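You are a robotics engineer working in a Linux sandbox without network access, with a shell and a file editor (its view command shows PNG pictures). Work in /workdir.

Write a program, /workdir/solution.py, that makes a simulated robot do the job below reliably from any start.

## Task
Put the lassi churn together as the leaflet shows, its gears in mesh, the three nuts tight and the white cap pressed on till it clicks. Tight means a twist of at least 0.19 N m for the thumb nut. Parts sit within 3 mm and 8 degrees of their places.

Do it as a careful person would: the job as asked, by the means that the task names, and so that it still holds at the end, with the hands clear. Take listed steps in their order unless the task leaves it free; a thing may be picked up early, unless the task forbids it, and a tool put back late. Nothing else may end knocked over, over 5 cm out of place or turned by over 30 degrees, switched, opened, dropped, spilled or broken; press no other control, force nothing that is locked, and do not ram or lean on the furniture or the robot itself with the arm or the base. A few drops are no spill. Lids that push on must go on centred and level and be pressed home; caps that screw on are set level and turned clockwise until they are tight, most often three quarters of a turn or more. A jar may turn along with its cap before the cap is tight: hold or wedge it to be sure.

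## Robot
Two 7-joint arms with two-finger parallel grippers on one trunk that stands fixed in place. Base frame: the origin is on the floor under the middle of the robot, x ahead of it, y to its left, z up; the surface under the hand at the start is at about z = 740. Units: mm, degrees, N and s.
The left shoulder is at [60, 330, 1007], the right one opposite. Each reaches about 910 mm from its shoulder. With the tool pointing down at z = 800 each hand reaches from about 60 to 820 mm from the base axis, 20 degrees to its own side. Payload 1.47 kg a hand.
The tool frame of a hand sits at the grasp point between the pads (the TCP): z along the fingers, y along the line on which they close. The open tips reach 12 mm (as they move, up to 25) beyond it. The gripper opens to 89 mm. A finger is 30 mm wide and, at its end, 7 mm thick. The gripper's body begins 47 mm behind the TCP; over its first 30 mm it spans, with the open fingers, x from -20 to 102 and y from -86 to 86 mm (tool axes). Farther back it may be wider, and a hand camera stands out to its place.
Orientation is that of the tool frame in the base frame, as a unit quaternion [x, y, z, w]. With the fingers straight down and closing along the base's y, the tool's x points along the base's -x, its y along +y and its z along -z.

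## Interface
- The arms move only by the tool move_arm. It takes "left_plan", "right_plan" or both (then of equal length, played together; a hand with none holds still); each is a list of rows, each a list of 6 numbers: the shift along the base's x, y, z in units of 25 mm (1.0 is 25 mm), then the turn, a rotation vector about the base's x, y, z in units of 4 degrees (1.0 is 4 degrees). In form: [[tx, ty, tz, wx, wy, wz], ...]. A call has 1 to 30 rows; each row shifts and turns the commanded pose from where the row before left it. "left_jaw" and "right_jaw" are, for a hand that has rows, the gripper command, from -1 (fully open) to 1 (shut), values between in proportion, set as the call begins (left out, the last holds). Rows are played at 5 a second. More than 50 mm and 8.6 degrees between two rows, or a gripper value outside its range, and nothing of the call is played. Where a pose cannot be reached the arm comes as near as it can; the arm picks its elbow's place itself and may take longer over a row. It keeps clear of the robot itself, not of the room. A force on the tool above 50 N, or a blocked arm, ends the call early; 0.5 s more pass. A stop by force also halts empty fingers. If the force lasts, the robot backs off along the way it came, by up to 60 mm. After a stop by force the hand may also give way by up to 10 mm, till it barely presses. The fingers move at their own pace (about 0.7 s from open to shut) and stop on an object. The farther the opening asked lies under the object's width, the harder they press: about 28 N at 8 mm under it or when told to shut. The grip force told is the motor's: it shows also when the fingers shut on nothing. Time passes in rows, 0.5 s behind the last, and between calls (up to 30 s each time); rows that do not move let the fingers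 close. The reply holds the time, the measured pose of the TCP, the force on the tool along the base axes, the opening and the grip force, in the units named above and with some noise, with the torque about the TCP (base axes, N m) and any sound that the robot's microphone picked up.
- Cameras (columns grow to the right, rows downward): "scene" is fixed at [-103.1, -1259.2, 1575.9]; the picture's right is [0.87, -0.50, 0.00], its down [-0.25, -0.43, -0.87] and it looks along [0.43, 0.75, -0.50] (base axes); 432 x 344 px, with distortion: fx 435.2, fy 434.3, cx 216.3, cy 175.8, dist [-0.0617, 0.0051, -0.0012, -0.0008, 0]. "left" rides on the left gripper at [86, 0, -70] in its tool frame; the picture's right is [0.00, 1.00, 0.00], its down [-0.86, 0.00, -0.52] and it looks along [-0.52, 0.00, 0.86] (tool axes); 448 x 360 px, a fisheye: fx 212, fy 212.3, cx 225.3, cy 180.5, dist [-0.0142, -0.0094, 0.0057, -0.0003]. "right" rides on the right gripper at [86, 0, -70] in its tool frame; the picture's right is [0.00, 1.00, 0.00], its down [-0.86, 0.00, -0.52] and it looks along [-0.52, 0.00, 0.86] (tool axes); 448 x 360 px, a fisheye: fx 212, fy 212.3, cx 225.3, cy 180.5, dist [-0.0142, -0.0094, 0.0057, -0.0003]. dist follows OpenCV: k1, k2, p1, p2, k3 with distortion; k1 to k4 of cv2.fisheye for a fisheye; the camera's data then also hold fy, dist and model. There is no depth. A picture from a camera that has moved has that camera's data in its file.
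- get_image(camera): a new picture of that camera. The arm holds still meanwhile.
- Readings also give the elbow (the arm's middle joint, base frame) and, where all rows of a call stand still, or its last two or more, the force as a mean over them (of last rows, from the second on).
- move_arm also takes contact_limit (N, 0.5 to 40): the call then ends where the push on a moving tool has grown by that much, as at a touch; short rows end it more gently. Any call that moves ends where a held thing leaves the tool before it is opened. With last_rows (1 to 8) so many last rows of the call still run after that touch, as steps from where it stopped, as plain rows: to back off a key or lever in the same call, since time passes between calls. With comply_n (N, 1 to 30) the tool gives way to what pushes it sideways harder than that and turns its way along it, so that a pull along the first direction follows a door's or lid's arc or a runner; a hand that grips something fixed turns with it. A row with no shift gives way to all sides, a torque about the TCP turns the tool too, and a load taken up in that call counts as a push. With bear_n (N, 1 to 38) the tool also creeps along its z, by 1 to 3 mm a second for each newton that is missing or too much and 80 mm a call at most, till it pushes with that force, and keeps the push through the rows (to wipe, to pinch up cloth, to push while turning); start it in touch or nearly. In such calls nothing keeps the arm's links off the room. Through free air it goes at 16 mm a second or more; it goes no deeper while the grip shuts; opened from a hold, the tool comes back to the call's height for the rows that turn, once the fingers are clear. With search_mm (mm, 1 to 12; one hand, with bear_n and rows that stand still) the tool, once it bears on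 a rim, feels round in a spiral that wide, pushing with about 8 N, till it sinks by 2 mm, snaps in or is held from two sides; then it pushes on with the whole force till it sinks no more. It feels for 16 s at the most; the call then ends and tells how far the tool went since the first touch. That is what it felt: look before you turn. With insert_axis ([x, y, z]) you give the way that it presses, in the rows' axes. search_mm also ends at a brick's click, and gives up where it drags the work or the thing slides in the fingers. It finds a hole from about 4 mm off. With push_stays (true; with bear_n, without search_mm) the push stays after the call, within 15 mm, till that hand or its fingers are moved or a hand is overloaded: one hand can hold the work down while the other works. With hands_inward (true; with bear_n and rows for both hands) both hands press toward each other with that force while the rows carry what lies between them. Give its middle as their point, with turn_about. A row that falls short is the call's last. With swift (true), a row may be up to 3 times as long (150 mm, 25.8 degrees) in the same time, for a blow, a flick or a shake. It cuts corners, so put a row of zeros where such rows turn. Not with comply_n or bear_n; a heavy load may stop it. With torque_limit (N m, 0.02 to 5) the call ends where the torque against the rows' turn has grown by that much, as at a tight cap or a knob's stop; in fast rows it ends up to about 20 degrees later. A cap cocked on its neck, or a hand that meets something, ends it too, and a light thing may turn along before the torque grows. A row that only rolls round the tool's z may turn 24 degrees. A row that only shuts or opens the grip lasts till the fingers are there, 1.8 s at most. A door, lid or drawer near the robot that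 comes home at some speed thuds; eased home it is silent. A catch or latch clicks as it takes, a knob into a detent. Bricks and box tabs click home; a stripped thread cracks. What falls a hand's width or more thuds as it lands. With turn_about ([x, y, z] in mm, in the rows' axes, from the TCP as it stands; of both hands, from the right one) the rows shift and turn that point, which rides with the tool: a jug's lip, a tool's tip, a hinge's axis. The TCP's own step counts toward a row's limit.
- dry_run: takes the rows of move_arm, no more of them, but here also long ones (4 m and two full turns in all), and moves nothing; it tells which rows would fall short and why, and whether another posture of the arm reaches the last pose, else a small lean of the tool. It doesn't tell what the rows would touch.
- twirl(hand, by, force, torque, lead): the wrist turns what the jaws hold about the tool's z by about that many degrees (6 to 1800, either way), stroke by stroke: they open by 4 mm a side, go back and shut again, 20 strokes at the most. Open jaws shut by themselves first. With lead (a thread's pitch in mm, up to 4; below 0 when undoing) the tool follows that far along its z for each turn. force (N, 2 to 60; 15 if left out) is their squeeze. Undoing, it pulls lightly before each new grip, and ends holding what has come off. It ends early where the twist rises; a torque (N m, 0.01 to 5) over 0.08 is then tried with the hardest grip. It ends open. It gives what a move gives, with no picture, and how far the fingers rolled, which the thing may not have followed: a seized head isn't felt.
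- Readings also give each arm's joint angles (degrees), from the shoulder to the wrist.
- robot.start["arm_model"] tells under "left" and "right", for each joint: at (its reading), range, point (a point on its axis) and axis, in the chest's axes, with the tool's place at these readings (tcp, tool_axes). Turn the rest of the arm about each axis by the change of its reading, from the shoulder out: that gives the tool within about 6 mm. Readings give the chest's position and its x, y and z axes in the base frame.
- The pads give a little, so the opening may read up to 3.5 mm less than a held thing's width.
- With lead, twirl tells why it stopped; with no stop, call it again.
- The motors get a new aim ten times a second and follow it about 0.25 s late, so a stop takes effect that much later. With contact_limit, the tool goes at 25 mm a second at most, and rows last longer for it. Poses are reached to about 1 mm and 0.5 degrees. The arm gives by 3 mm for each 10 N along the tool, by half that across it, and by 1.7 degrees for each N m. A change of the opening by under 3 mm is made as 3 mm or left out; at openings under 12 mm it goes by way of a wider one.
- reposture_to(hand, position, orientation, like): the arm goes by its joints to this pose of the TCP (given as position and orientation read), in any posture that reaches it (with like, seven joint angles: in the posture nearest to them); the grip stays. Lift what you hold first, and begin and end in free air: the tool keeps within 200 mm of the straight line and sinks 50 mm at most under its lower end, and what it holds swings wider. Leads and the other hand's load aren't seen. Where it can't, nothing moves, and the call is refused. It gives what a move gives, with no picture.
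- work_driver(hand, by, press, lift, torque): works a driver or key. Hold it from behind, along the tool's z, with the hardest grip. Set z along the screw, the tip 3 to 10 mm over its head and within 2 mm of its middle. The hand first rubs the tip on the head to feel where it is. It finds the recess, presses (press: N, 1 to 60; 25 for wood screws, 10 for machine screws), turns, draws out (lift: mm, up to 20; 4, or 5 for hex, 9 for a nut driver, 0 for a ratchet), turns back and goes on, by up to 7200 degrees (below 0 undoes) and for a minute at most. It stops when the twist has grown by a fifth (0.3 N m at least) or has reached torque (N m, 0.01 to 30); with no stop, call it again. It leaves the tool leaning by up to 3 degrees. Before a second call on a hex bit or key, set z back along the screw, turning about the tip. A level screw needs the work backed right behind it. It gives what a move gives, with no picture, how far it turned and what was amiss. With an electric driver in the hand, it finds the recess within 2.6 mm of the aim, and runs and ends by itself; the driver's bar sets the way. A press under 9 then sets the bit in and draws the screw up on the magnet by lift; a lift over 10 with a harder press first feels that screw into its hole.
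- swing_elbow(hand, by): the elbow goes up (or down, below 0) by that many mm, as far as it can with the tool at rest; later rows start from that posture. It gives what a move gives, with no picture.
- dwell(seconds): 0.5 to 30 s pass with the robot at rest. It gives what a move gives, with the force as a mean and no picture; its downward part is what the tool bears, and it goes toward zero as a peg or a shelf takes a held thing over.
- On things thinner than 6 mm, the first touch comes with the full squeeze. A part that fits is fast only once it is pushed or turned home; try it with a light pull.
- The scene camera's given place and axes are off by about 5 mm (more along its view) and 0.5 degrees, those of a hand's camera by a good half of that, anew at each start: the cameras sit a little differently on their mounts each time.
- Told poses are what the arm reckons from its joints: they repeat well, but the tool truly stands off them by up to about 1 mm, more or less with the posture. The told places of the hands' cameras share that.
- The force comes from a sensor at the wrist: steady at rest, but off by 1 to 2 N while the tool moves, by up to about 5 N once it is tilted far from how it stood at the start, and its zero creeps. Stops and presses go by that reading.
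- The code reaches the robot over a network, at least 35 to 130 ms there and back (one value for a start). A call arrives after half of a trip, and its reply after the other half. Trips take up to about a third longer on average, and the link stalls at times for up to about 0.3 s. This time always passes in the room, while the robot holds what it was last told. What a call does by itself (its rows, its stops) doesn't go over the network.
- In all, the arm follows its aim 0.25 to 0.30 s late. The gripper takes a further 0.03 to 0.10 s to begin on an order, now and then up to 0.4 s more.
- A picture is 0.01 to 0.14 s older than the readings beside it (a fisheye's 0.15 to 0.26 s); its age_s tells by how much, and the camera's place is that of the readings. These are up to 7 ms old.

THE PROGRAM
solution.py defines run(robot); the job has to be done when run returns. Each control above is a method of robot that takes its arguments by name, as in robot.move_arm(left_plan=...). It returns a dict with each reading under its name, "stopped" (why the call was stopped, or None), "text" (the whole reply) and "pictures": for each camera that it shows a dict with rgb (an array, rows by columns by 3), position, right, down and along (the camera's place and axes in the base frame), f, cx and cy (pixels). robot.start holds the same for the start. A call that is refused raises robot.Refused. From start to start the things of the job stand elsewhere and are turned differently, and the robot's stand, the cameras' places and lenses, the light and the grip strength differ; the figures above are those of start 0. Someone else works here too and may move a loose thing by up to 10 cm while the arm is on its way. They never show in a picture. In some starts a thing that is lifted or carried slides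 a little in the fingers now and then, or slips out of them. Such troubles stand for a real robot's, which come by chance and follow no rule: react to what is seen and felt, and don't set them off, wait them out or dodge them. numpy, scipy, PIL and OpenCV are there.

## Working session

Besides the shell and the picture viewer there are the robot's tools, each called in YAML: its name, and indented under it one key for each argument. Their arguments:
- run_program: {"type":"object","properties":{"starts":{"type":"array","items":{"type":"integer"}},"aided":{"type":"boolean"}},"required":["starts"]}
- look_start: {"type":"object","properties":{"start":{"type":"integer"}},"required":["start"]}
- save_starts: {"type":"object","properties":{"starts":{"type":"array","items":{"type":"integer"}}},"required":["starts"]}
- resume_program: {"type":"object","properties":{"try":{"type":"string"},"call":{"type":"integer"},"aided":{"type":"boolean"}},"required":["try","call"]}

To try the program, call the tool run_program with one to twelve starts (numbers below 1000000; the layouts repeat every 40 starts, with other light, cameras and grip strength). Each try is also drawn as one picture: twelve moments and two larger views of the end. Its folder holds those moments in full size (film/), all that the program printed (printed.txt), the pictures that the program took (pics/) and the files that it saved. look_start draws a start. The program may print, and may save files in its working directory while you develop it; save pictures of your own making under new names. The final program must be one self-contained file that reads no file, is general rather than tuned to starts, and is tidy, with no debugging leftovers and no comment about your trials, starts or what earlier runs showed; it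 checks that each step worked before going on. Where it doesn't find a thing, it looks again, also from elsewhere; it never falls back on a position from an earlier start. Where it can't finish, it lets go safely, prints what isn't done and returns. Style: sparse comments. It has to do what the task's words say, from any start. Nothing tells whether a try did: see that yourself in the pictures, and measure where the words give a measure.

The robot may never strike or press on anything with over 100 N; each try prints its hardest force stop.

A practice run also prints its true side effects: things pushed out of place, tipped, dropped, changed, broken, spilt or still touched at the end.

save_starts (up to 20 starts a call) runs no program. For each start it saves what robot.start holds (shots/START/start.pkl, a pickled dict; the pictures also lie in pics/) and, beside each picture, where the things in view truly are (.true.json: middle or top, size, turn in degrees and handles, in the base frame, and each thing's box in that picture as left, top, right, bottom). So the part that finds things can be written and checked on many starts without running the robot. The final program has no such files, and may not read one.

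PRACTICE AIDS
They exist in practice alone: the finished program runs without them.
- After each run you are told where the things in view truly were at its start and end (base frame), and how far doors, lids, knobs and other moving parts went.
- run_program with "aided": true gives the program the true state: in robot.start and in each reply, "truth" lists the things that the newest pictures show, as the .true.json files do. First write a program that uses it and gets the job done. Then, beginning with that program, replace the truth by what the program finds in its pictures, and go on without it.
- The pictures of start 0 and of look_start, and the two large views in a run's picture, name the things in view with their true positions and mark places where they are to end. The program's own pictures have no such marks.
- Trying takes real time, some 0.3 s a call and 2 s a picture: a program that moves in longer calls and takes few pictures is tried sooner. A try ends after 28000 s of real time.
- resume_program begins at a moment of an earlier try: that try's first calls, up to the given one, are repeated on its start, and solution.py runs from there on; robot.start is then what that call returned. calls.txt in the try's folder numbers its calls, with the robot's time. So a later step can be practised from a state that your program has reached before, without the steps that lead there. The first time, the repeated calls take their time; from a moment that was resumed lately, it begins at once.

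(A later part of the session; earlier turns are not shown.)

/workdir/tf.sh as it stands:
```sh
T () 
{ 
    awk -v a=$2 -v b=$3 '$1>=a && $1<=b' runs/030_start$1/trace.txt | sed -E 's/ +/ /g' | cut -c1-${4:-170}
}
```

```bash
cd /workdir && . ./tf.sh; echo 22; T 22 100 330 170 | grep -v "refit => pot" | head -60; echo 31; T 31 225 400 170 | head -70
```

```text
22
 103 205 refit => shaft [103] d[ 0.3 -0.9 -0. -0.7 -0.2 0.4] s0.64 ERR[-0.7 -0.4 -0.3] y-2.1 T0
 103 205 see_through ======== star real 706
 112 223 recognise => star [109, 112] [ 719. -164. 750.] y37.1 t0.0 s1.14 ERR[0. 1. 0.] y-0.9 T0
 112 223 locate => star real 760
 112 223 take right star [ 719. -164. 776.5] h82 t0 skew 0 hold [-0. -0. 26.5] h45 t0 w39 o55
 116 258 refit => star [116] d[-0.2 -0.1 -0.1 -0. 0. -0. ] s0.48 ov0.78 ERR[-0.2 0.9 -0.1] y-0.9 T0
 118 263 lower => 0.4 at [ 718.7 -163.9 776.8] h82 t0 F[ 0.3 -0.1 -0.3]
 119 266 take => w39.2 F[ 0.2 -0.1 -0.1] grip 23.5
 121 267 refit => HELD star [121] d[ 0.1 0.1 0. -0. 0. 0.6] s0.48 ERR[-0.5 0.8 -0.1] y-0.3 T0
 125 276 LET GO ON PURPOSE star1 30
 128 282 PRINT star: the star slipped out of the fingers
 138 304 recognise => star [135, 138] [548.3 62.9 743. ] y35.9 t0.0 s1.13 ERR[ 0.3 -0.1 -2. ] y-0.1 T180
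 138 304 locate => star real 860
 138 304 fish_out star
 144 341 refit => shaft [141, 144] d[-0.4 -0.5 -0. 0.2 -0.2 0.1] s0.55 ERR[ 0.3 -0.9 -0.3] y-2.6 T0
 144 341 take left shaft [528.1 97. 848.5] h-89 t0 skew -0 hold [ 0. 0. 102.8] h-90 t0 w8 o24
 149 358 refit => shaft [149] d[-0.3 -0.1 -0. -0. 0. 1.2] s0.59 ERR[-0. -0.9 -0.3] y-1.5 T0
 151 362 lower => -0.7 at [527.3 97.3 847.8] h-88 t0 F[-0.1 -0.1 0.3]
 152 364 take => w8.1 F[ 0.1 -0.1 0.3] grip 22.8
 154 365 refit => HELD shaft [154] d[ 0.4 -0.3 0. -0. -0. 1.3] s0.57 ERR[ 0.2 -0.5 -0.3] y-1.8 T0
 166 395 recognise => star [163, 166] [547.7 63.5 743. ] y35.5 t0.0 s1.11 ERR[-0.3 0.5 -2. ] y-0.5 T180
 166 395 take right star [530.3 87.8 772.3] h125 t5 skew -0 hold [ 0. 30. 29.3] h90 t5 w6.4 o22.4
 171 432 refit => star [171] d[ 0.3 0.6 0. 0. -0. -0.1] s0.46 ov0.59 ERR[ 0. 1.1 -2. ] y-0.7 T180
 174 439 lower => 17.5 at [531. 88.9 789.8] h125 t5 F[ 2. 0.8 -1.4]
 175 440 PRINT star: the fingers do not get round the star
 182 455 recognise => star [179, 182] [547.4 63.1 743. ] y35.5 t0.0 s1.11 ERR[-0.6 0. -2. ] y-0.5 T180
 182 455 take right star [530. 87.4 772.3] h126 t5 skew 0 hold [ 0. 30. 29.3] h90 t5 w6.4 o22.4
 187 493 refit => star [187] d[ 0.1 0.8 0. -0. -0. -0.1] s0.48 ov0.60 ERR[-0.5 0.9 -2. ] y-0.6 T180
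 190 500 lower => 17.8 at [530.5 89.1 790.1] h126 t5 F[ 1.8 0.3 -1.1]
 191 501 PRINT star: the fingers do not get round the star
 198 517 recognise => star [195, 198] [546.9 62.6 743. ] y35.6 t0.0 s1.11 ERR[-0.1 0.6 -2. ] y-0.4 T180
 198 517 take right star [525.8 92. 772.3] h-54 t5 skew -0 hold [ 0. 36.1 29.3] h-90 t5 w6.4 o22.4
 204 561 refit => star [204] d[-0.1 0. 0. -0. 0. 0.5] s0.35 ov0.32 ERR[-0.2 0.7 -2. ] y0.1 T180
 204 561 PRINT star: the star is no longer where it was
 213 580 recognise => star [209, 213] [547.4 64.5 743. ] y35.3 t0.0 s1.16 ERR[ 0.4 2.5 -2. ] y-0.7 T180
 213 580 take right star [530. 89.1 771.8] h-55 t5 skew -0 hold [ 0. 30.1 28.8] h-90 t5 w6.4 o22.4
 218 618 refit => star [218] d[-0.2 -1.8 -0. 0. 0. 1.2] s0.34 ov0.25 ERR[ 0.2 0.7 -2. ] y0.4 T180
 218 618 PRINT star: the star is no longer where it was
 230 651 measure_held => d[ 0. 0.2 0. -0. -0. 0.6] ERR[-0.1 0.3 -0. ] y-2.0 T0
 231 660 insert [526.1 96.8 745.7] y1.7 t0.0 mouth [0. 0.] off [-0.1 0.6 -0.4]
 232 664 lower => 1.5 at [526.9 97. 848.1] h-87 t0 F[-1.2 0.3 3.8]
 232 664 insert => True
 236 668 refit => shaft [236] d[ 0.3 0.2 0. -0.1 -0.1 -0.4] s0.58 ERR[ 0.3 0. -0.3] y-1.9 T0
 236 668 fish_out => ['pot', 'shaft']
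 244 684 recognise => star [241, 244] [547.1 61.8 743. ] y35.6 t0.0 s1.14 ERR[ 0.1 -0.2 -2. ] y-0.4 T180
 244 684 locate => star real 1568
 244 684 fish_out star
 250 720 refit => shaft [247, 250] d[ 0.4 0.1 -0. 0.4 -0. 0. ] s0.56 ERR[ 0.5 -0.1 -0.3] y-1.5 T0
 250 720 take left shaft [526.4 96.5 848.5] h-88 t0 skew 0 hold [ 0. 0. 102.8] h-90 t0 w8 o24
 255 737 refit => shaft [255] d[-0.1 -0. -0. -0. -0. 0.1] s0.57 ERR[ 0.4 -0.1 -0.3] y-1.4 T0
 257 741 lower => -1.0 at [526.4 96.5 847.5] h-89 t0 F[-0.1 -0.4 -0.1]
 258 743 take => w8.1 F[ 0.1 -0.5 -0.1] grip 23.1
 260 744 refit => HELD shaft [260] d[-0.5 0.3 0. -0. -0. 0.2] s0.54 ERR[ 0.7 -0.6 -0.3] y1.2 T0
 272 775 recognise => star [269, 272] [546.7 62.5 743. ] y35.6 t0.0 s1.11 ERR[-0.3 0.5 -2. ] y-0.4 T180
 272 775 take right star [532.8 89.2 772.8] h-90 t10 skew -36 hold [ 0. 31.2 29.8] h-90 t10 w6.4 o23.4
 278 819 refit => star [278] d[ 0.1 0.4 -0. 0. -0. -0. ] s0.32 ov0.41 ERR[-0.2 0.9 -2. ] y-0.5 T180
 280 822 lower => 19.3 at [532.9 89.4 792.1] h-90 t10 F[-0.1 0.2 -0.6]
 281 823 PRINT star: the fingers do not get round the star
 289 833 recognise => star [286, 289] [547.3 64.2 743. ] y35.2 t0.0 s1.11 ERR[ 0.3 2.2 -2. ] y-0.8 T180
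 289 833 take right star [522.1 87.6 773.8] h-19 t5 skew 36 hold [ 0. 36. 30.8] h-90 t5 w6.4 o23.4
31
 225 385 > move_arm {'right_jaw': -0.14831460674157304} heard: thud
 227 389 PRINT star: the star slipped out of the fingers
 236 400 recognise => star [232, 236] [582. 15.4 743. ] y-3.1 t0.0 s0.94 ERR[ 1. 1.4 -2. ] y-0.1 T180
 236 400 locate => star real 1073
 236 400 fish_out star
 245 444 refit => pot [242, 245] d[-2.1 0.2 -0.4 -0. 0.2 -0.9] s0.46 ERR[-0.1 0.9 0.1] y-0.5 T0
 245 444 refit => shaft [242, 245] d[0.1 0. 0. 0.4 1.3 0.2] s0.65 ERR[-0.1 1.1 -0.3] y-2.0 T0
 245 444 take left shaft [558.6 56.3 848.5] h-89 t1 skew -0 hold [ 0. -0. 102.8] h180 t0 w8 o24
 250 454 refit => shaft [250] d[ 0. 0.2 0. 0. 0. -0.1] s0.43 ERR[-0. 1.2 -0.3] y-2.0 T0
 252 457 lower => -0.3 at [558.8 56.5 848.2] h-89 t1 F[ 0.4 -0.1 0.4]
 253 458 take => w8.1 F[ 0.6 -0.2 0.5] grip 27.8
 255 460 refit => HELD shaft [255] d[-0.8 -0.7 -0. 0. 0. 0.6] s0.30 ERR[-0.4 0.4 -0.3] y-1.6 T0
 266 480 recognise => star [263, 266] [581.8 14.2 743. ] y86.9 t0.0 s0.88 ERR[ 0.8 0.2 -2. ] y-0.1 T180
 266 480 take right star [573.9 47.3 771.6] h135 t5 skew 48 hold [36.9 0. 28.6] h0 t5 w6.4 o26.4
 274 504 lower => 11.6 at [573.9 47.1 783.2] h135 t5 F[-0.6 0.3 0.8]
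 275 505 PRINT star: the fingers do not get round the star
 282 514 recognise => star [279, 282] [581.9 15.3 743. ] y86.8 t0.0 s1.09 ERR[ 0.9 1.3 -2. ] y-0.2 T180
 282 514 take right star [574.1 48.4 771.7] h135 t5 skew 48 hold [36.9 0. 28.6] h0 t5 w6.4 o26.4
 289 537 lower => 19.7 at [573.6 48.2 791.4] h135 t5 F[-0.5 0.2 -0.1]
 290 538 PRINT star: the fingers do not get round the star
 297 546 recognise => star [294, 297] [581.7 15.2 743. ] y-2.7 t0.0 s0.91 ERR[ 0.7 1.2 -2. ] y0.3 T180
 297 546 take right star [572.8 49.1 772.7] h-45 t0 skew 48 hold [ 0. 38. 29.7] h-90 t0 w6.4 o26.4
 303 573 refit => star [303] d[-0.7 -2.9 -0. 0. 0. -0.7] s0.23 ov0.21 ERR[-0. -1.6 -2. ] y-0.3 T180
 303 573 PRINT star: the star is no longer where it was
 312 589 recognise => star [309, 312] [582.2 14.5 743. ] y-3.1 t0.0 s1.01 ERR[ 1.2 0.5 -2. ] y-0.1 T180
 312 589 take right star [573.6 48.3 772.7] h-45 t0 skew 48 hold [ 0. 38. 29.7] h-90 t0 w6.4 o26.4
 319 617 refit => star [319] d[-1.4 -2. -0. 0. -0. -0.6] s0.21 ov0.21 ERR[-0.3 -1.5 -2. ] y-0.6 T180
 319 617 PRINT star: the star is no longer where it was
 331 641 refit => pot [327, 331] d[-0. -0.4 -0.9 -0. 0.3 -0.2] s0.47 ERR[-0.4 0.5 -1.4] y-0.7 T0
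 331 641 measure_held => d[-8.7 0.5 -0.1 0.1 -5.4 2.2] ERR[-0.2 -3.3 -0.5] y-2.8 T1
 333 647 insert [557.3 56.5 745.7] y93.3 t0.0 mouth [0. 0.] off [ 0. -0. 0.6]
 335 651 lower => 22.5 at [557.7 55.6 869.7] h-84 t6 F[ 0.2 -0.2 0.9]
 337 652 measure_held => d[ 8.1 -0.2 7.8 -0.1 5.8 1.9] ERR[ 0. 0.5 -7.4] y-4.4 T5
 338 654 lower => 15.5 at [557.6 55.9 869.7] h-84 t6 F[0. 0. 0.9]
 339 664 > move_arm {'bear_n': 4, 'search_mm': 3.5, 'insert_axis': [0, 0, -1]} the left tool went since the first touch: [2.5, 4.8, -20.9] | stopped in row 3 (left hand):
 340 665 lower => -0.3 at [560.1 60.7 853.6] h-84 t7 F[ 0.1 0.1 -0.1]
 340 665 insert => True
 344 669 refit => shaft [344] d[-0.5 -0.1 -0. -3.1 -0.4 -0.4] s0.42 ERR[ -8.5 -41.9 9.6] y-9.0 T40
 346 670 refit => star [346] d[-1.6 -0.6 0. 0. 0. -3.2] s0.14 ov0.05 ERR[ -8.1 -34. 6. ] y-11.0 T140
 354 679 refit => pot [351, 354] d[ 0.5 1.3 -0.3 0.2 -0. 0.1] s0.41 ERR[-0.2 1.6 0.2] y-0.5 T0
 354 679 refit => shaft [351, 354] d[-0.5 -0.8 -0. -0.2 -0.7 -0.2] s0.34 ERR[ -8.3 -43.6 9.7] y-8.7 T40
 354 679 refit => star [351, 354] d[-2.4 0.8 -0. -0. -0. -3. ] s0.13 ov0.10 ERR[ -8.4 -31.1 6. ] y-10.6 T140
 360 688 refit => pot [357, 360] d[ 0.2 -1.1 -0.8 0.2 0. 0.1] s0.42 ERR[-0. 0.7 -0.3] y-0.4 T0
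 360 688 refit => shaft [357, 360] d[ 0.5 0.5 -0. -0.2 -1.8 0. ] s0.36 ERR[ -9.2 -44. 9.6] y-8.5 T40
 360 688 refit => star [357, 360] d[ 3.2 1.4 -0. -0. 0. 1.2] s0.13 ov0.17 ERR[ -2.7 -31.6 6. ] y-6.3 T140
 366 696 refit => pot [363, 366] d[-0.1 0.2 -0.7 0.2 0. -0.3] s0.44 ERR[-0.2 0.9 -0.2] y-0.7 T0
 366 696 refit => shaft [363, 366] d[ 0.7 -0.6 -0. 0.8 -0.8 0.3] s0.34 ERR[ -9.4 -44.8 9.6] y-8.5 T40
 366 696 PRINT star: the star is not on its seat
 366 696 see_through ======== star real 1889
 373 711 recognise => star [370, 373] [579.6 12.2 743. ] y-3.3 t0.0 s0.90 ERR[-1.4 -1.8 -2. ] y-0.3 T180
 373 711 recognise => star [370, 373] [561.7 84.6 763.4] y6.0 t41.1 s0.79 ERR[-1.6 -0.9 -2.4] y-4.0 T140
 373 711 locate => star real 1919
 373 711 fish_out star
 379 745 refit => pot [376, 379] d[ 1. -3.6 -0.7 -0.1 -0.1 0.4] s0.46 ERR[ 0.6 -2.2 -0.2] y-0.3 T0
 379 745 refit => shaft [376, 379] d[ 0.3 1.1 -0. 0. -1.2 0.1] s0.32 ERR[ -9. -47.5 9.5] y-7.9 T40
 379 745 take left shaft [551.7 53.2 848.1] h-178 t5 skew 0 hold [ -0. -0. 102.8] h90 t0 w8 o24
 384 754 refit => shaft [384] d[ 1.1 0.4 -0. 0. 0. 1. ] s0.31 ERR[ -7.9 -47.2 9.5] y-6.9 T40
 386 757 lower => -0.6 at [552.5 53.6 847.5] h-177 t5 F[ 0.3 -0.3 0.4]
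 389 762 PRINT star: the fingers missed the shaft
 397 771 recognise => star [394, 397] [579.3 12.6 743. ] y86.4 t0.0 s1.08 ERR[-1.7 -1.3 -2. ] y-0.6 T180
 397 771 locate => star real 2056
 397 771 fish_out star
```

```bash
cd /workdir && . ./tf.sh; F='refit => pot\|find_plate\|recognise'; echo 20; T 20 91 330 160 | grep -v "$F" | head -60; echo 39; T 39 64 285 160 | grep -v "$F" | head -64
```

```text
20
 91 174 PRINT shaft: the shaft slipped out of the fingers
 100 183 scan => shaft [96, 100] [769.6 -40.1 750. ] y87.2 t94.5 s0.54 ERR[ 1. -0.2 -0.8] y-1.8 T94
 110 226 scan => shaft [107, 110] [768.4 -36.6 749.8] y92.2 t93.6 s0.47 ERR[ 0.3 3.3 -0.3] y3.2 T94
 118 247 scan => shaft [115, 118] [489.7 43.5 754. ] y37.5 t94.9 s0.28 ERR[-240.6 64.3 2.8] y38.5 T94
 156 324 scan => shaft [122, 126] [767.3 -40.9 751.2] y89.4 t95.1 s0.56 ERR[-0.8 -1.1 -0.1] y0.4 T94
 156 324 survey => [('star', [830.0, -318.0]), ('star', [858.0, -230.0]), ('small gear', [548.0, -228.0]), ('middle gear', [674.0, -190.0]), ('large gear', [652
 165 366 refit => shaft [161, 165] d[-1.8 0.1 -0.2 -0.8 -0.5 -8.9] s0.19 ERR[ -18.4 -115.6 52.6] y-7.0 T94
 165 366 refit => shaft [161, 165] d[-0.5 -2.3 0.1 0.6 -0.5 3.4] s0.17 ERR[ -17.1 -119.3 52.9] y35.3 T94
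 165 366 refit => shaft [161, 165] d[-1.7 -0.4 -0.3 -0.6 -0.1 7.4] s0.20 ERR[ -18. -116.3 52.5] y-20.7 T94
 165 366 scan => shaft [161, 165] [768.4 -38.7 750. ] y87.2 t94.9 s0.69 ERR[ 0.9 1.1 -1.2] y-1.8 T94
 171 397 scan => shaft [168, 171] [769.4 -39.9 750.6] y87.9 t94.9 s0.57 ERR[ 1.2 -0.1 -0.6] y-1.1 T94
 171 397 locate => shaft real 1852
 171 397 take left shaft [770.2 38.3 767.9] h89 t55 skew 0 hold [-22.1 0. 76.6] h0 t40 w8 o24
 180 431 refit => shaft [180] d[1.1 1.7 0. 0. 0. 0.4] s0.61 ERR[2. 1.7 1.2] y-0.7 T94
 182 434 lower => 0.1 at [770.7 39.8 768. ] h89 t55 F[ 1.1 0.5 -1.5]
 183 436 take => w8.2 F[ 1.2 0.7 -1.4] grip 27.3
 185 436 refit => HELD shaft [185] d[-0. -0.9 0. -0. 0. -0.3] s0.56 ERR[0.5 1.6 1.3] y-0.3 T94
 195 453 measure_held => d[-2.4 0.1 3.8 0. 0.8 -0.9] ERR[4.2 0. 0.1] y0.7 T1
 197 458 insert [592.1 31. 745.7] y0.5 t0.0 mouth [0. 0.] off [-0.2 -0.1 -0.3]
 199 463 lower => 4.2 at [565.7 31. 826. ] h-1 t41 F[ 2.1 -1.1 -0.8]
 201 464 PRINT shaft: the shaft has slid in the fingers
 201 464 set_down [770.3 -38.2 752.6] y88.3 t95.0 tool [770.7 40.1 767.9] h89 t55
 205 476 lower => 0.7 at [770.4 39.9 768.6] h89 t55 F[ 1.1 0.5 -1. ]
 216 491 scan => shaft [213, 216] [772.1 -39.1 749.3] y94.3 t93.4 s0.59 ERR[ 1.2 1.8 -0.7] y4.3 T94
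 216 491 locate => shaft real 1994
 216 491 take left shaft [773.1 7.7 771.3] h103 t39 skew 12 hold [-23.7 0. 45.2] h0 t55 w8 o27
 222 514 refit => shaft [222] d[-1. -0.5 -0. 0. 0. -1.3] s0.44 ERR[1.3 1.3 0.4] y3.0 T94
 224 516 lower => -0.3 at [772.7 6.8 771. ] h102 t39 F[ 1. 0.1 -0.9]
 225 518 take => w8.2 F[ 1.2 -0.1 0.7] grip 27.8
 227 519 refit => HELD shaft [227] d[-0.4 -1.7 -0. -0. -0. -1.7] s0.49 ERR[0.2 1.5 0.2] y6.9 T94
 228 521 set_down [522. 160. 750.4] y-165.7 t93.4 tool [475.8 153.8 771.3] h-169 t39
 233 537 lower => 0.5 at [476.4 154. 771.8] h-169 t39 F[ 1.3 -1. 0.1]
 242 550 scan => shaft [239, 242] [522. 161.5 750.3] y-170.2 t95.7 s0.58 ERR[-1. 1.8 -1.6] y-0.2 T95
 242 550 locate => shaft real 2118
 242 550 take left shaft [444.4 147.3 768.4] h-170 t56 skew 0 hold [-22.5 0. 77. ] h0 t40 w8 o24
 248 573 refit => shaft [248] d[-0.3 0.5 0. 0. 0. 0.4] s0.55 ERR[-1.3 1.9 1.9] y0.2 T95
 250 576 lower => 0.6 at [444.5 147.2 769. ] h-170 t55 F[ 1.4 -1.4 -0.5]
 251 577 take => w8.2 F[ 1.4 -1.4 -0.5] grip 27.2
 253 578 refit => HELD shaft [253] d[ 0.5 0.4 0. -0. -0. 2.4] s0.41 ERR[-0.2 1.9 2.2] y-3.2 T95
 264 596 measure_held => d[-1.9 -0. 5.1 -0. 1.8 -2.2] ERR[ 3.7 0.3 -0.2] y-0.8 T2
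 266 601 insert [592.3 31.2 745.7] y0.7 t0.0 mouth [0. 0.] off [0.4 0.1 0.6]
 268 607 lower => 3.0 at [563.6 30.3 826. ] h1 t42 F[1.3 0.3 3.9]
 268 607 insert => True
 272 611 refit => shaft [272] d[ 0.4 -0.5 -0. -0.5 3.5 0. ] s0.54 ERR[ 5.7 0.1 -0.4] y-0.1 T0
 272 611 see_through ======== star real 2189
 283 638 locate => star real 2227
 283 638 take right star [ 826.2 -319. 767.4] h179 t14 skew 0 hold [ 0. 6.9 21.7] h90 t25 w58 o74
 288 652 refit => star [288] d[ 0.4 0.1 -0. 0. 0. 0.2] s0.51 ov0.78 ERR[ 0.6 -1.2 -0.3] y0.1 T11
 290 655 lower => 0.8 at [ 826.4 -319. 768.2] h179 t15 F[ 0.3 -0.3 0.4]
 291 656 take => w58.1 F[-0.1 0. 0.4] grip 27.3
 293 657 refit => HELD star [293] d[ 0. 0.4 0. 0. -0. -0.1] s0.46 ERR[ 0.6 -0.8 -0.3] y0.2 T11
 294 659 set_down [ 746. -264. 755.1] y89.2 t12.5 tool [ 744. -264. 777.8] h179 t12
 297 665 lower => 0.6 at [ 744.4 -263.8 778.4] h179 t13 F[ 0.6 -0.5 1.2]
 306 675 locate => star real 2308
 306 675 take right star [ 749.3 -264.4 776.5] h-137 t0 skew 0 hold [ 0. 0. 26.5] h-135 t0 w39 o55
 310 685 refit => star [310] d[ 0.6 0.3 -0.1 0. -0. 0.1] s0.42 ov0.72 ERR[ 1. -0.1 -0.1] y-0.4 T0
 312 688 lower => -0.2 at [ 749.9 -264.4 776.2] h-137 t0 F[ 0. -0.2 0.5]
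 313 690 take => w39.4 F[ 0.1 -0.1 0.6] grip 27.8
 315 691 refit => HELD star [315] d[0.2 1.3 0.1 0. 0. 0.3] s0.34 ERR[ 1.2 -1.1 -0.1] y-0.7 T0
 324 701 refit => shaft [321, 324] d[-0.4 -0.8 -0. 0.5 -0. -1.8] s0.59 ERR[ 0.9 -0.2 -0.3] y-1.6 T0
39
 64 94 PRINT shaft: the shaft slipped out of the fingers
 73 108 scan => shaft [69, 73] [728.7 -85.3 752.2] y84.3 t96.1 s0.55 ERR[ 0.9 0.2 -3. ] y-0.7 T97
 80 147 scan => shaft [77, 80] [729.2 -85.6 752.2] y88.6 t92.6 s0.45 ERR[ 1.2 0.1 -0. ] y3.6 T97
 90 197 scan => shaft [87, 90] [547.2 -39.5 755. ] y131.4 t93.1 s0.41 ERR[-216.6 34.7 2.4] y-43.6 T97
 128 291 scan => shaft [94, 98] [ 396.2 -456.5 751.4] y94.4 t93.0 s0.41 ERR[-336. -370.6 -1.2] y9.4 T97
 128 291 survey => [('star', [784.0, -224.0]), ('star', [710.0, -304.0]), ('small gear', [506.0, -322.0]), ('middle gear', [586.0, -138.0]), ('large gear', [584
 137 334 refit => shaft [133, 137] d[ -2.2 0.8 -0. 0.1 -1. -10.2] s0.19 ERR[-25.6 -82.8 49.7] y-5.3 T97
 137 334 refit => shaft [133, 137] d[-0.6 -4. 0.1 -1.1 0.1 -8.3] s0.16 ERR[-23. -86.6 49.8] y26.6 T97
 137 334 refit => shaft [133, 137] d[-1.5 -0.1 -0. 0.3 0.2 -1.9] s0.17 ERR[-23.9 -83.9 49.7] y-27.0 T97
 137 334 scan => shaft [133, 137] [729.2 -85.2 752.3] y84.5 t96.4 s0.57 ERR[ 1.1 0.4 -3.1] y-0.5 T97
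 143 370 scan => shaft [140, 143] [729.1 -85.3 752.5] y85.0 t96.6 s0.54 ERR[ 1.1 0.2 -3.1] y-0.0 T97
 143 370 locate => shaft real 1855
 143 370 take right shaft [731.1 -48.3 771.5] h73 t23 skew -12 hold [-20.4 0. 34.8] h0 t120 w8 o19
 148 408 refit => shaft [148] d[-0.3 -0.8 -0. -0. 0. 0.7] s0.40 ERR[ 0.3 -0.6 -0.5] y0.6 T97
 150 411 lower => -0.5 at [730. -49. 771.] h74 t23 F[ 0.4 0.1 -0.4]
 151 413 take => w8.0 F[0.5 0.6 0.3] grip 27.9
 153 414 refit => HELD shaft [153] d[ 0.3 -0.8 0. -0. 0. -1.8] s0.44 ERR[-0.2 0.1 -0.6] y0.3 T97
 154 416 set_down [ 688. -210. 764.9] y165.0 t96.6 tool [ 652.3 -200.7 781.3] h165 t23
 158 427 lower => -0.2 at [ 651.8 -200.5 781.1] h165 t23 F[ 1.1 0.6 -0.6]
 167 441 scan => shaft [164, 167] [ 688.3 -210. 760.3] y169.9 t94.3 s0.73 ERR[ 0. -0.8 -0.5] y4.9 T94
 167 441 locate => shaft real 1987
 167 441 take right shaft [ 613.6 -188.9 779.6] h167 t49 skew -0 hold [-23.9 0. 76.1] h0 t45 w8 o24
 173 482 refit => shaft [173] d[ 0.5 -0.8 0. -0. 0. -0.4] s0.66 ERR[ 0.6 -1.3 0.9] y4.5 T94
 175 486 lower => -0.5 at [ 614.3 -189.3 779.1] h167 t49 F[ 0.6 0.5 -0.6]
 176 488 take => w8.0 F[ 0. 0.6 -0.1] grip 28.0
 178 489 refit => HELD shaft [178] d[-0.6 -0.1 0. -0. 0. -0.3] s0.60 ERR[ 1.2 -0.3 0.4] y4.8 T94
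 188 508 measure_held => d[-4.7 -0.5 5.2 0.1 -5.3 0.9] ERR[-0.9 2.6 -1.2] y0.0 T1
 189 514 insert [557.8 55.4 745.7] y111.9 t0.0 mouth [0. 0.] off [ 0.8 -1. 0.1]
 191 518 lower => 21.1 at [566.4 33. 844. ] h113 t40 F[1.5 0.7 0.5]
 193 520 PRINT shaft: the shaft has slid in the fingers
 193 520 set_down [ 688.8 -210.7 761.4] y169.3 t94.2 tool [ 614.2 -189.1 779.6] h167 t49
 197 536 lower => 0.3 at [ 614.1 -188.7 779.9] h167 t49 F[ 0.7 0.5 -1.1]
 207 556 scan => shaft [204, 207] [ 687.8 -211. 760.8] y169.7 t94.6 s0.71 ERR[ 0.6 -0.4 -0.2] y4.7 T94
 207 556 locate => shaft real 2168
 207 556 take right shaft [ 613.2 -189.1 779.7] h167 t50 skew -0 hold [-23.9 0. 76.1] h0 t45 w8 o24
 212 595 refit => shaft [212] d[-0.1 -0.7 0. -0. 0. -0.4] s0.67 ERR[ 0.7 -0.8 1.2] y4.4 T94
 214 599 lower => -0.0 at [ 613.2 -188.7 779.7] h166 t50 F[ 0.3 0.6 -0.6]
 215 601 take => w8.0 F[ 0.4 0.7 -0.6] grip 27.8
 217 602 refit => HELD shaft [217] d[ 0.1 -0.1 0. 0. 0. -0. ] s0.58 ERR[ 0.8 -0.5 1.2] y5.3 T94
 219 608 > move_arm {} stopped in row 4 (right hand): the held thing left the tool
 220 610 PRINT shaft: the shaft slipped out of the fingers
 229 626 scan => shaft [225, 229] [ 650.7 -179.4 759.5] y170.9 t94.4 s0.70 ERR[ 0.3 -0.6 -1.3] y-1.1 T94
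 235 661 scan => shaft [232, 235] [ 650.9 -179.1 760.8] y173.8 t94.6 s0.71 ERR[ 0.5 -0.7 -0.2] y1.8 T94
 235 661 locate => shaft real 2438
 235 661 take right shaft [ 555.2 -165.9 779.5] h173 t45 skew 0 hold [-25.3 0. 94.9] h0 t50 w8 o24
 240 699 refit => shaft [240] d[ 0.5 -0.1 -0. -0. -0. 0.1] s0.65 ERR[ 0.9 -0.9 1. ] y2.0 T94
 242 703 lower => 0.1 at [ 555.9 -165.6 779.6] h173 t45 F[ 0.2 0.7 -0.1]
 243 705 take => w8.0 F[0. 0.4 0.3] grip 27.5
 245 706 refit => HELD shaft [245] d[-0. 0.5 0. 0. 0. -0.1] s0.67 ERR[ 1. -1. 0.9] y1.0 T94
 254 722 measure_held => d[-4.9 -0.5 5.7 0. -5.1 0.4] ERR[-0.8 2. -1.4] y0.5 T1
 255 727 insert [557.7 55.4 745.7] y112.1 t0.0 mouth [0. 0.] off [ 0.1 -0.2 0.6]
 257 731 lower => 21.1 at [567.3 32.8 862.4] h112 t45 F[0.6 1. 1.3]
 259 732 measure_held => d[ 0.1 0. -0. 0. -0. -0.1] ERR[-0.8 2.8 -1.7] y0.1 T5
 260 737 lower => 21.1 at [566.4 32.7 862.4] h113 t45 F[0.8 1. 1.3]
 261 754 > move_arm {'bear_n': 4, 'search_mm': 3.5, 'insert_axis': [0, 0, -1]} the right tool went since the first touch: [-0.8, -1.2, -1.0]
 262 756 lower => 19.8 at [566.2 31.7 861.1] h113 t45 F[1.4 1.2 2.1]
 263 771 > move_arm {'bear_n': 4, 'search_mm': 3.5, 'insert_axis': [0, 0, -1]} the right tool went since the first touch: [1.6, 3.4, -21.4] | stopped in row 3 (
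 264 772 lower => 0.0 at [567.2 35.3 841.6] h113 t44 F[1.2 0.3 0.4]
 264 772 insert => True
 268 776 refit => shaft [268] d[-0. 0.2 -0. 0.3 0.4 0.2] s0.49 ERR[-0. 0.4 -0.3] y-0.4 T0
 268 776 see_through ======== star real 2577
 277 790 locate => star real 2599
 277 790 take right star [ 710.9 -305.5 776.5] h135 t0 skew 0 hold [ 0. -0. 26.5] h135 t0 w39 o55
 281 804 refit => star [281] d[ 0.5 -0.4 -0. -0. -0. 0. ] s0.42 ov0.81 ERR[ 1.4 -0.8 -0. ] y-0.1 T0
```

```bash
cd /workdir && cat src/c_parts.py; grep -n "def finger_boxes" -B6 -A28 src/d_view.py
```

```text
# ---------------------------------------------------------------- the churn

def toothed(count, height):
    pitch_radius = 1.5 * count
    flank = [(pitch_radius - 3.85, 2.0), (pitch_radius - 0.4, 2.0), (pitch_radius + 2.6, 0.72)]
    tooth = np.array([(r, -w, 0) for r, w in flank] + [(r, w, 0) for r, w in flank[::-1]])
    return Prism(np.vstack([apply(turn(z=360 * k / count), tooth) for k in range(count)]), 0, height)


EARS = np.array([[95, 0, 0], [-95, 0, 0.0]])
STUDS = np.array([[-34, 30, 0], [60, 48, 0], [20, -52, 0.0]])
LARGE_PIN, MIDDLE_PIN, SPOUT = np.array([[51.3, 0, 0], [16.5, 28.8, 0], [-48, -28, 0.0]])
RIM = 86.0
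HOLDER, KNOB = np.array([[115, 100, 1.0], [68, 0, 0]])
TEETH = {'small gear': 10, 'middle gear': 12, 'large gear': 18}
SHAPES = {
    'pot': Shape([disc(82, 0, RIM)] + [block(24, 24, 82, 86, 0.98 * at) for at in EARS]
                 + [disc(4, 86, 97, at, bevel=1) for at in EARS] + [disc(7.5, 3, 25)], [disc(78.3, 3, RIM)], pitch=2.0),
    'shaft': Shape([disc(3.5, 0, 20), disc(9, 20, 24), block(8, 8, 24, 98)]),
    'star': Shape([disc(12, 0, 14), block(58, 6.4, 1, 13), block(6.4, 58, 1, 13)], [block(8.8, 8.8, 0, 14)]),
    'sleeve': Shape([disc(11, 0, 16, bevel=0.4)], [disc(6, 0, 16, bevel=0.3)]),
    'deck': Shape([plate([((0, 0), 85)] + [(at, 11) for at in EARS], -5, 0), disc(15.2, 0, 14, SPOUT)]
                  + [disc(3.9, 0, 32, at, bevel=0.6, plain=False) for at in STUDS]
                  + [disc(3.9, 0, 13, at, bevel=0.8, plain=False) for at in (LARGE_PIN, MIDDLE_PIN)],
                  [disc(6, -5, 0), disc(11.9, -5, 14, SPOUT)] + [disc(4.3, -5, 0, at) for at in EARS], pitch=2.0),
    'small gear': Shape([toothed(10, 9), disc(9.5, 9, 14, bevel=0.2)], [block(8.6, 8.6, 0, 14)]),
    'middle gear': Shape([toothed(12, 9), disc(9.5, 9, 14, bevel=0.2)], [disc(4.3, 0, 14)]),
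    'large gear': Shape([toothed(18, 9), disc(8, 9, 30), block(8, 8, 30, 42), disc(2.9, 42, 51, bevel=0.4)]),
    'spacer': Shape([disc(8, 0, 16, bevel=0.3)], [disc(4.4, 0, 16, bevel=0.2)]),
    'cover': Shape([plate([(at - LARGE_PIN, 14) for at in STUDS] + [((0, 0), 20)], 0, 4, plain=False), disc(14, 4, 16)],
                   [disc(4.4, 0, 4, at - LARGE_PIN, plain=False) for at in STUDS] + [disc(8.5, 0, 16)], pitch=1.6),
    'nut': Shape([disc(12.1, 4, 14, bevel=0.2), disc(7.5, 0, 4)], [disc(3.7, 0, 14, bevel=0.4)]),
    'crank': Shape([disc(10.1, 0, 12), block(68, 13.5, 8, 12, KNOB / 2), disc(8.3, 8, 12, KNOB), disc(6.8, 12, 25, KNOB, flare=(0, 2.9)),
                    disc(9.7, 25, 35, KNOB), disc(6.5, 35, 38.8, KNOB, flare=(3.2, 0))], [block(8.8, 8.8, 0, 12)], rounded=[25, 35]),
    'cap': Shape([disc(9, 0, 10), disc(7.3, 10, 15.5, flare=(1.7, 0))], [disc(3.2, 0, 10)], rounded=[10]),
    'gear board': Shape([block(320, 290, -10, 0), disc(12, 0, 21, HOLDER), disc(5.5, 0, 8, (-45, -45))]
                        + [disc(3.5, 0, 7, at) for at in ((-45, 0), (-45, 50), (-45, 100), (-110, -100))], pitch=5),
    'deck board': Shape([block(330, 290, -10, 0), block(24, 12, 0, 8, (-95, -115))]
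                        + [block(120, 10, 0, 8, (-90, y)) for y in (35, 105)], pitch=5),
}
PAINT = {'star': 'brown', 'sleeve': 'white cream steel', 'cap': 'white cream steel', 'small gear': 'orange', 'middle gear': 'green',
         'large gear': 'blue', 'spacer': 'black', 'nut': 'brass', 'crank': 'red', 'deck': 'cream white',
         'gear board': 'wood', 'deck board': 'wood'}
# Glare and blurred rims shift some colours into a neighbouring one; from close by that counts too.
TINT = {**PAINT, 'small gear': 'orange brown', 'star': 'brown orange'}
# The least turn about its axis that leaves a part looking the same; round parts have none.
PERIOD = {'pot': 180, 'shaft': 90, 'star': 90, 'deck': 360, 'small gear': 180, 'middle gear': 30, 'large gear': 180,
          'cover': 360, 'crank': 360}
COUNT = {'star': 2, 'spacer': 3, 'nut': 3}
REVERSIBLE = 'star', 'sleeve', 'spacer'
LYING_SHAFT = 94  # its tilt when it lies on its collar and its upper end


class Part:
    def __init__(self, kind, pose, sure=True):
        self.become(kind, pose, sure)

    def become(self, kind, pose, sure=True):
        self.kind, self.pose = kind, pose
        self.shape, self.colour = SHAPES[kind], TINT.get(kind)
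        self.sure = sure  # the pose is measured, not guessed from a patch of colour

    @property
    def middle(self):
        return apply(self.pose, self.shape.middle)


7-
8-def tip_reach(opening):
9-    """How far the finger tips stand beyond the TCP."""
10-    return np.sqrt(55.0 ** 2 - (opening / 2 - 9) ** 2) - 30.0
11-
12-
13:def finger_boxes(opening):
14-    tip, inner = tip_reach(opening), opening / 2
15-    boxes = []
16-    for thick, start, end in (8, tip - 10, tip), (11, tip - 26, tip - 10), (15, tip - 42, tip - 26), (30, -47, tip - 42):
17-        boxes.append(((-15, inner, start), (15, inner + thick, end)))
18-        boxes.append(((-15, -inner - thick, start), (15, -inner, end)))
19-    return np.array(boxes, float)
20-
21-
22-def body_boxes(opening):
23-    """The fingers' links, the body, the wrist, and the camera with its arm and its plug."""
24-    half = 56 + 0.35 * opening
25-    return np.array([((-8, -half, -77), (8, -16, -33)), ((-8, 16, -77), (8, half, -33)), ((-23, -55, -77), (28, 55, -47)),
26-                     ((-36, -55, -150), (38, 55, -77)), ((-48, -48, -290), (48, 48, -150)), ((68, -22, -95), (104, 22, -58)),
27-                     ((38, -12, -135), (85, 12, -85)), ((-66, -25, -130), (-36, 25, -82))], float)
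28-
29-
30-def screening_boxes(opening):
31-    """What of the hand may stand in its camera's view."""
32-    return np.r_[finger_boxes(opening), body_boxes(opening)[:3] + [[-11, 0, 0], [11, 0, 0]]]
33-
34-
35-# ---------------------------------------------------------------- pictures
36-
37-TABLE, BOARD = 740.0, 750.0
38-# Mean and spread of lightness, warmth and redness, all measured from the table's own.
39-COLOURS = {
40-    'table': ((0, 0, 0), (0.17, 0.04, 0.014)), 'wood': ((-0.15, 0.53, 0), (0.2, 0.08, 0.02)),
41-    'white': ((0.2, 0.04, 0.04), (0.25, 0.05, 0.015)), 'cream': ((0.15, 0.11, 0.03), (0.22, 0.035, 0.014)),
```

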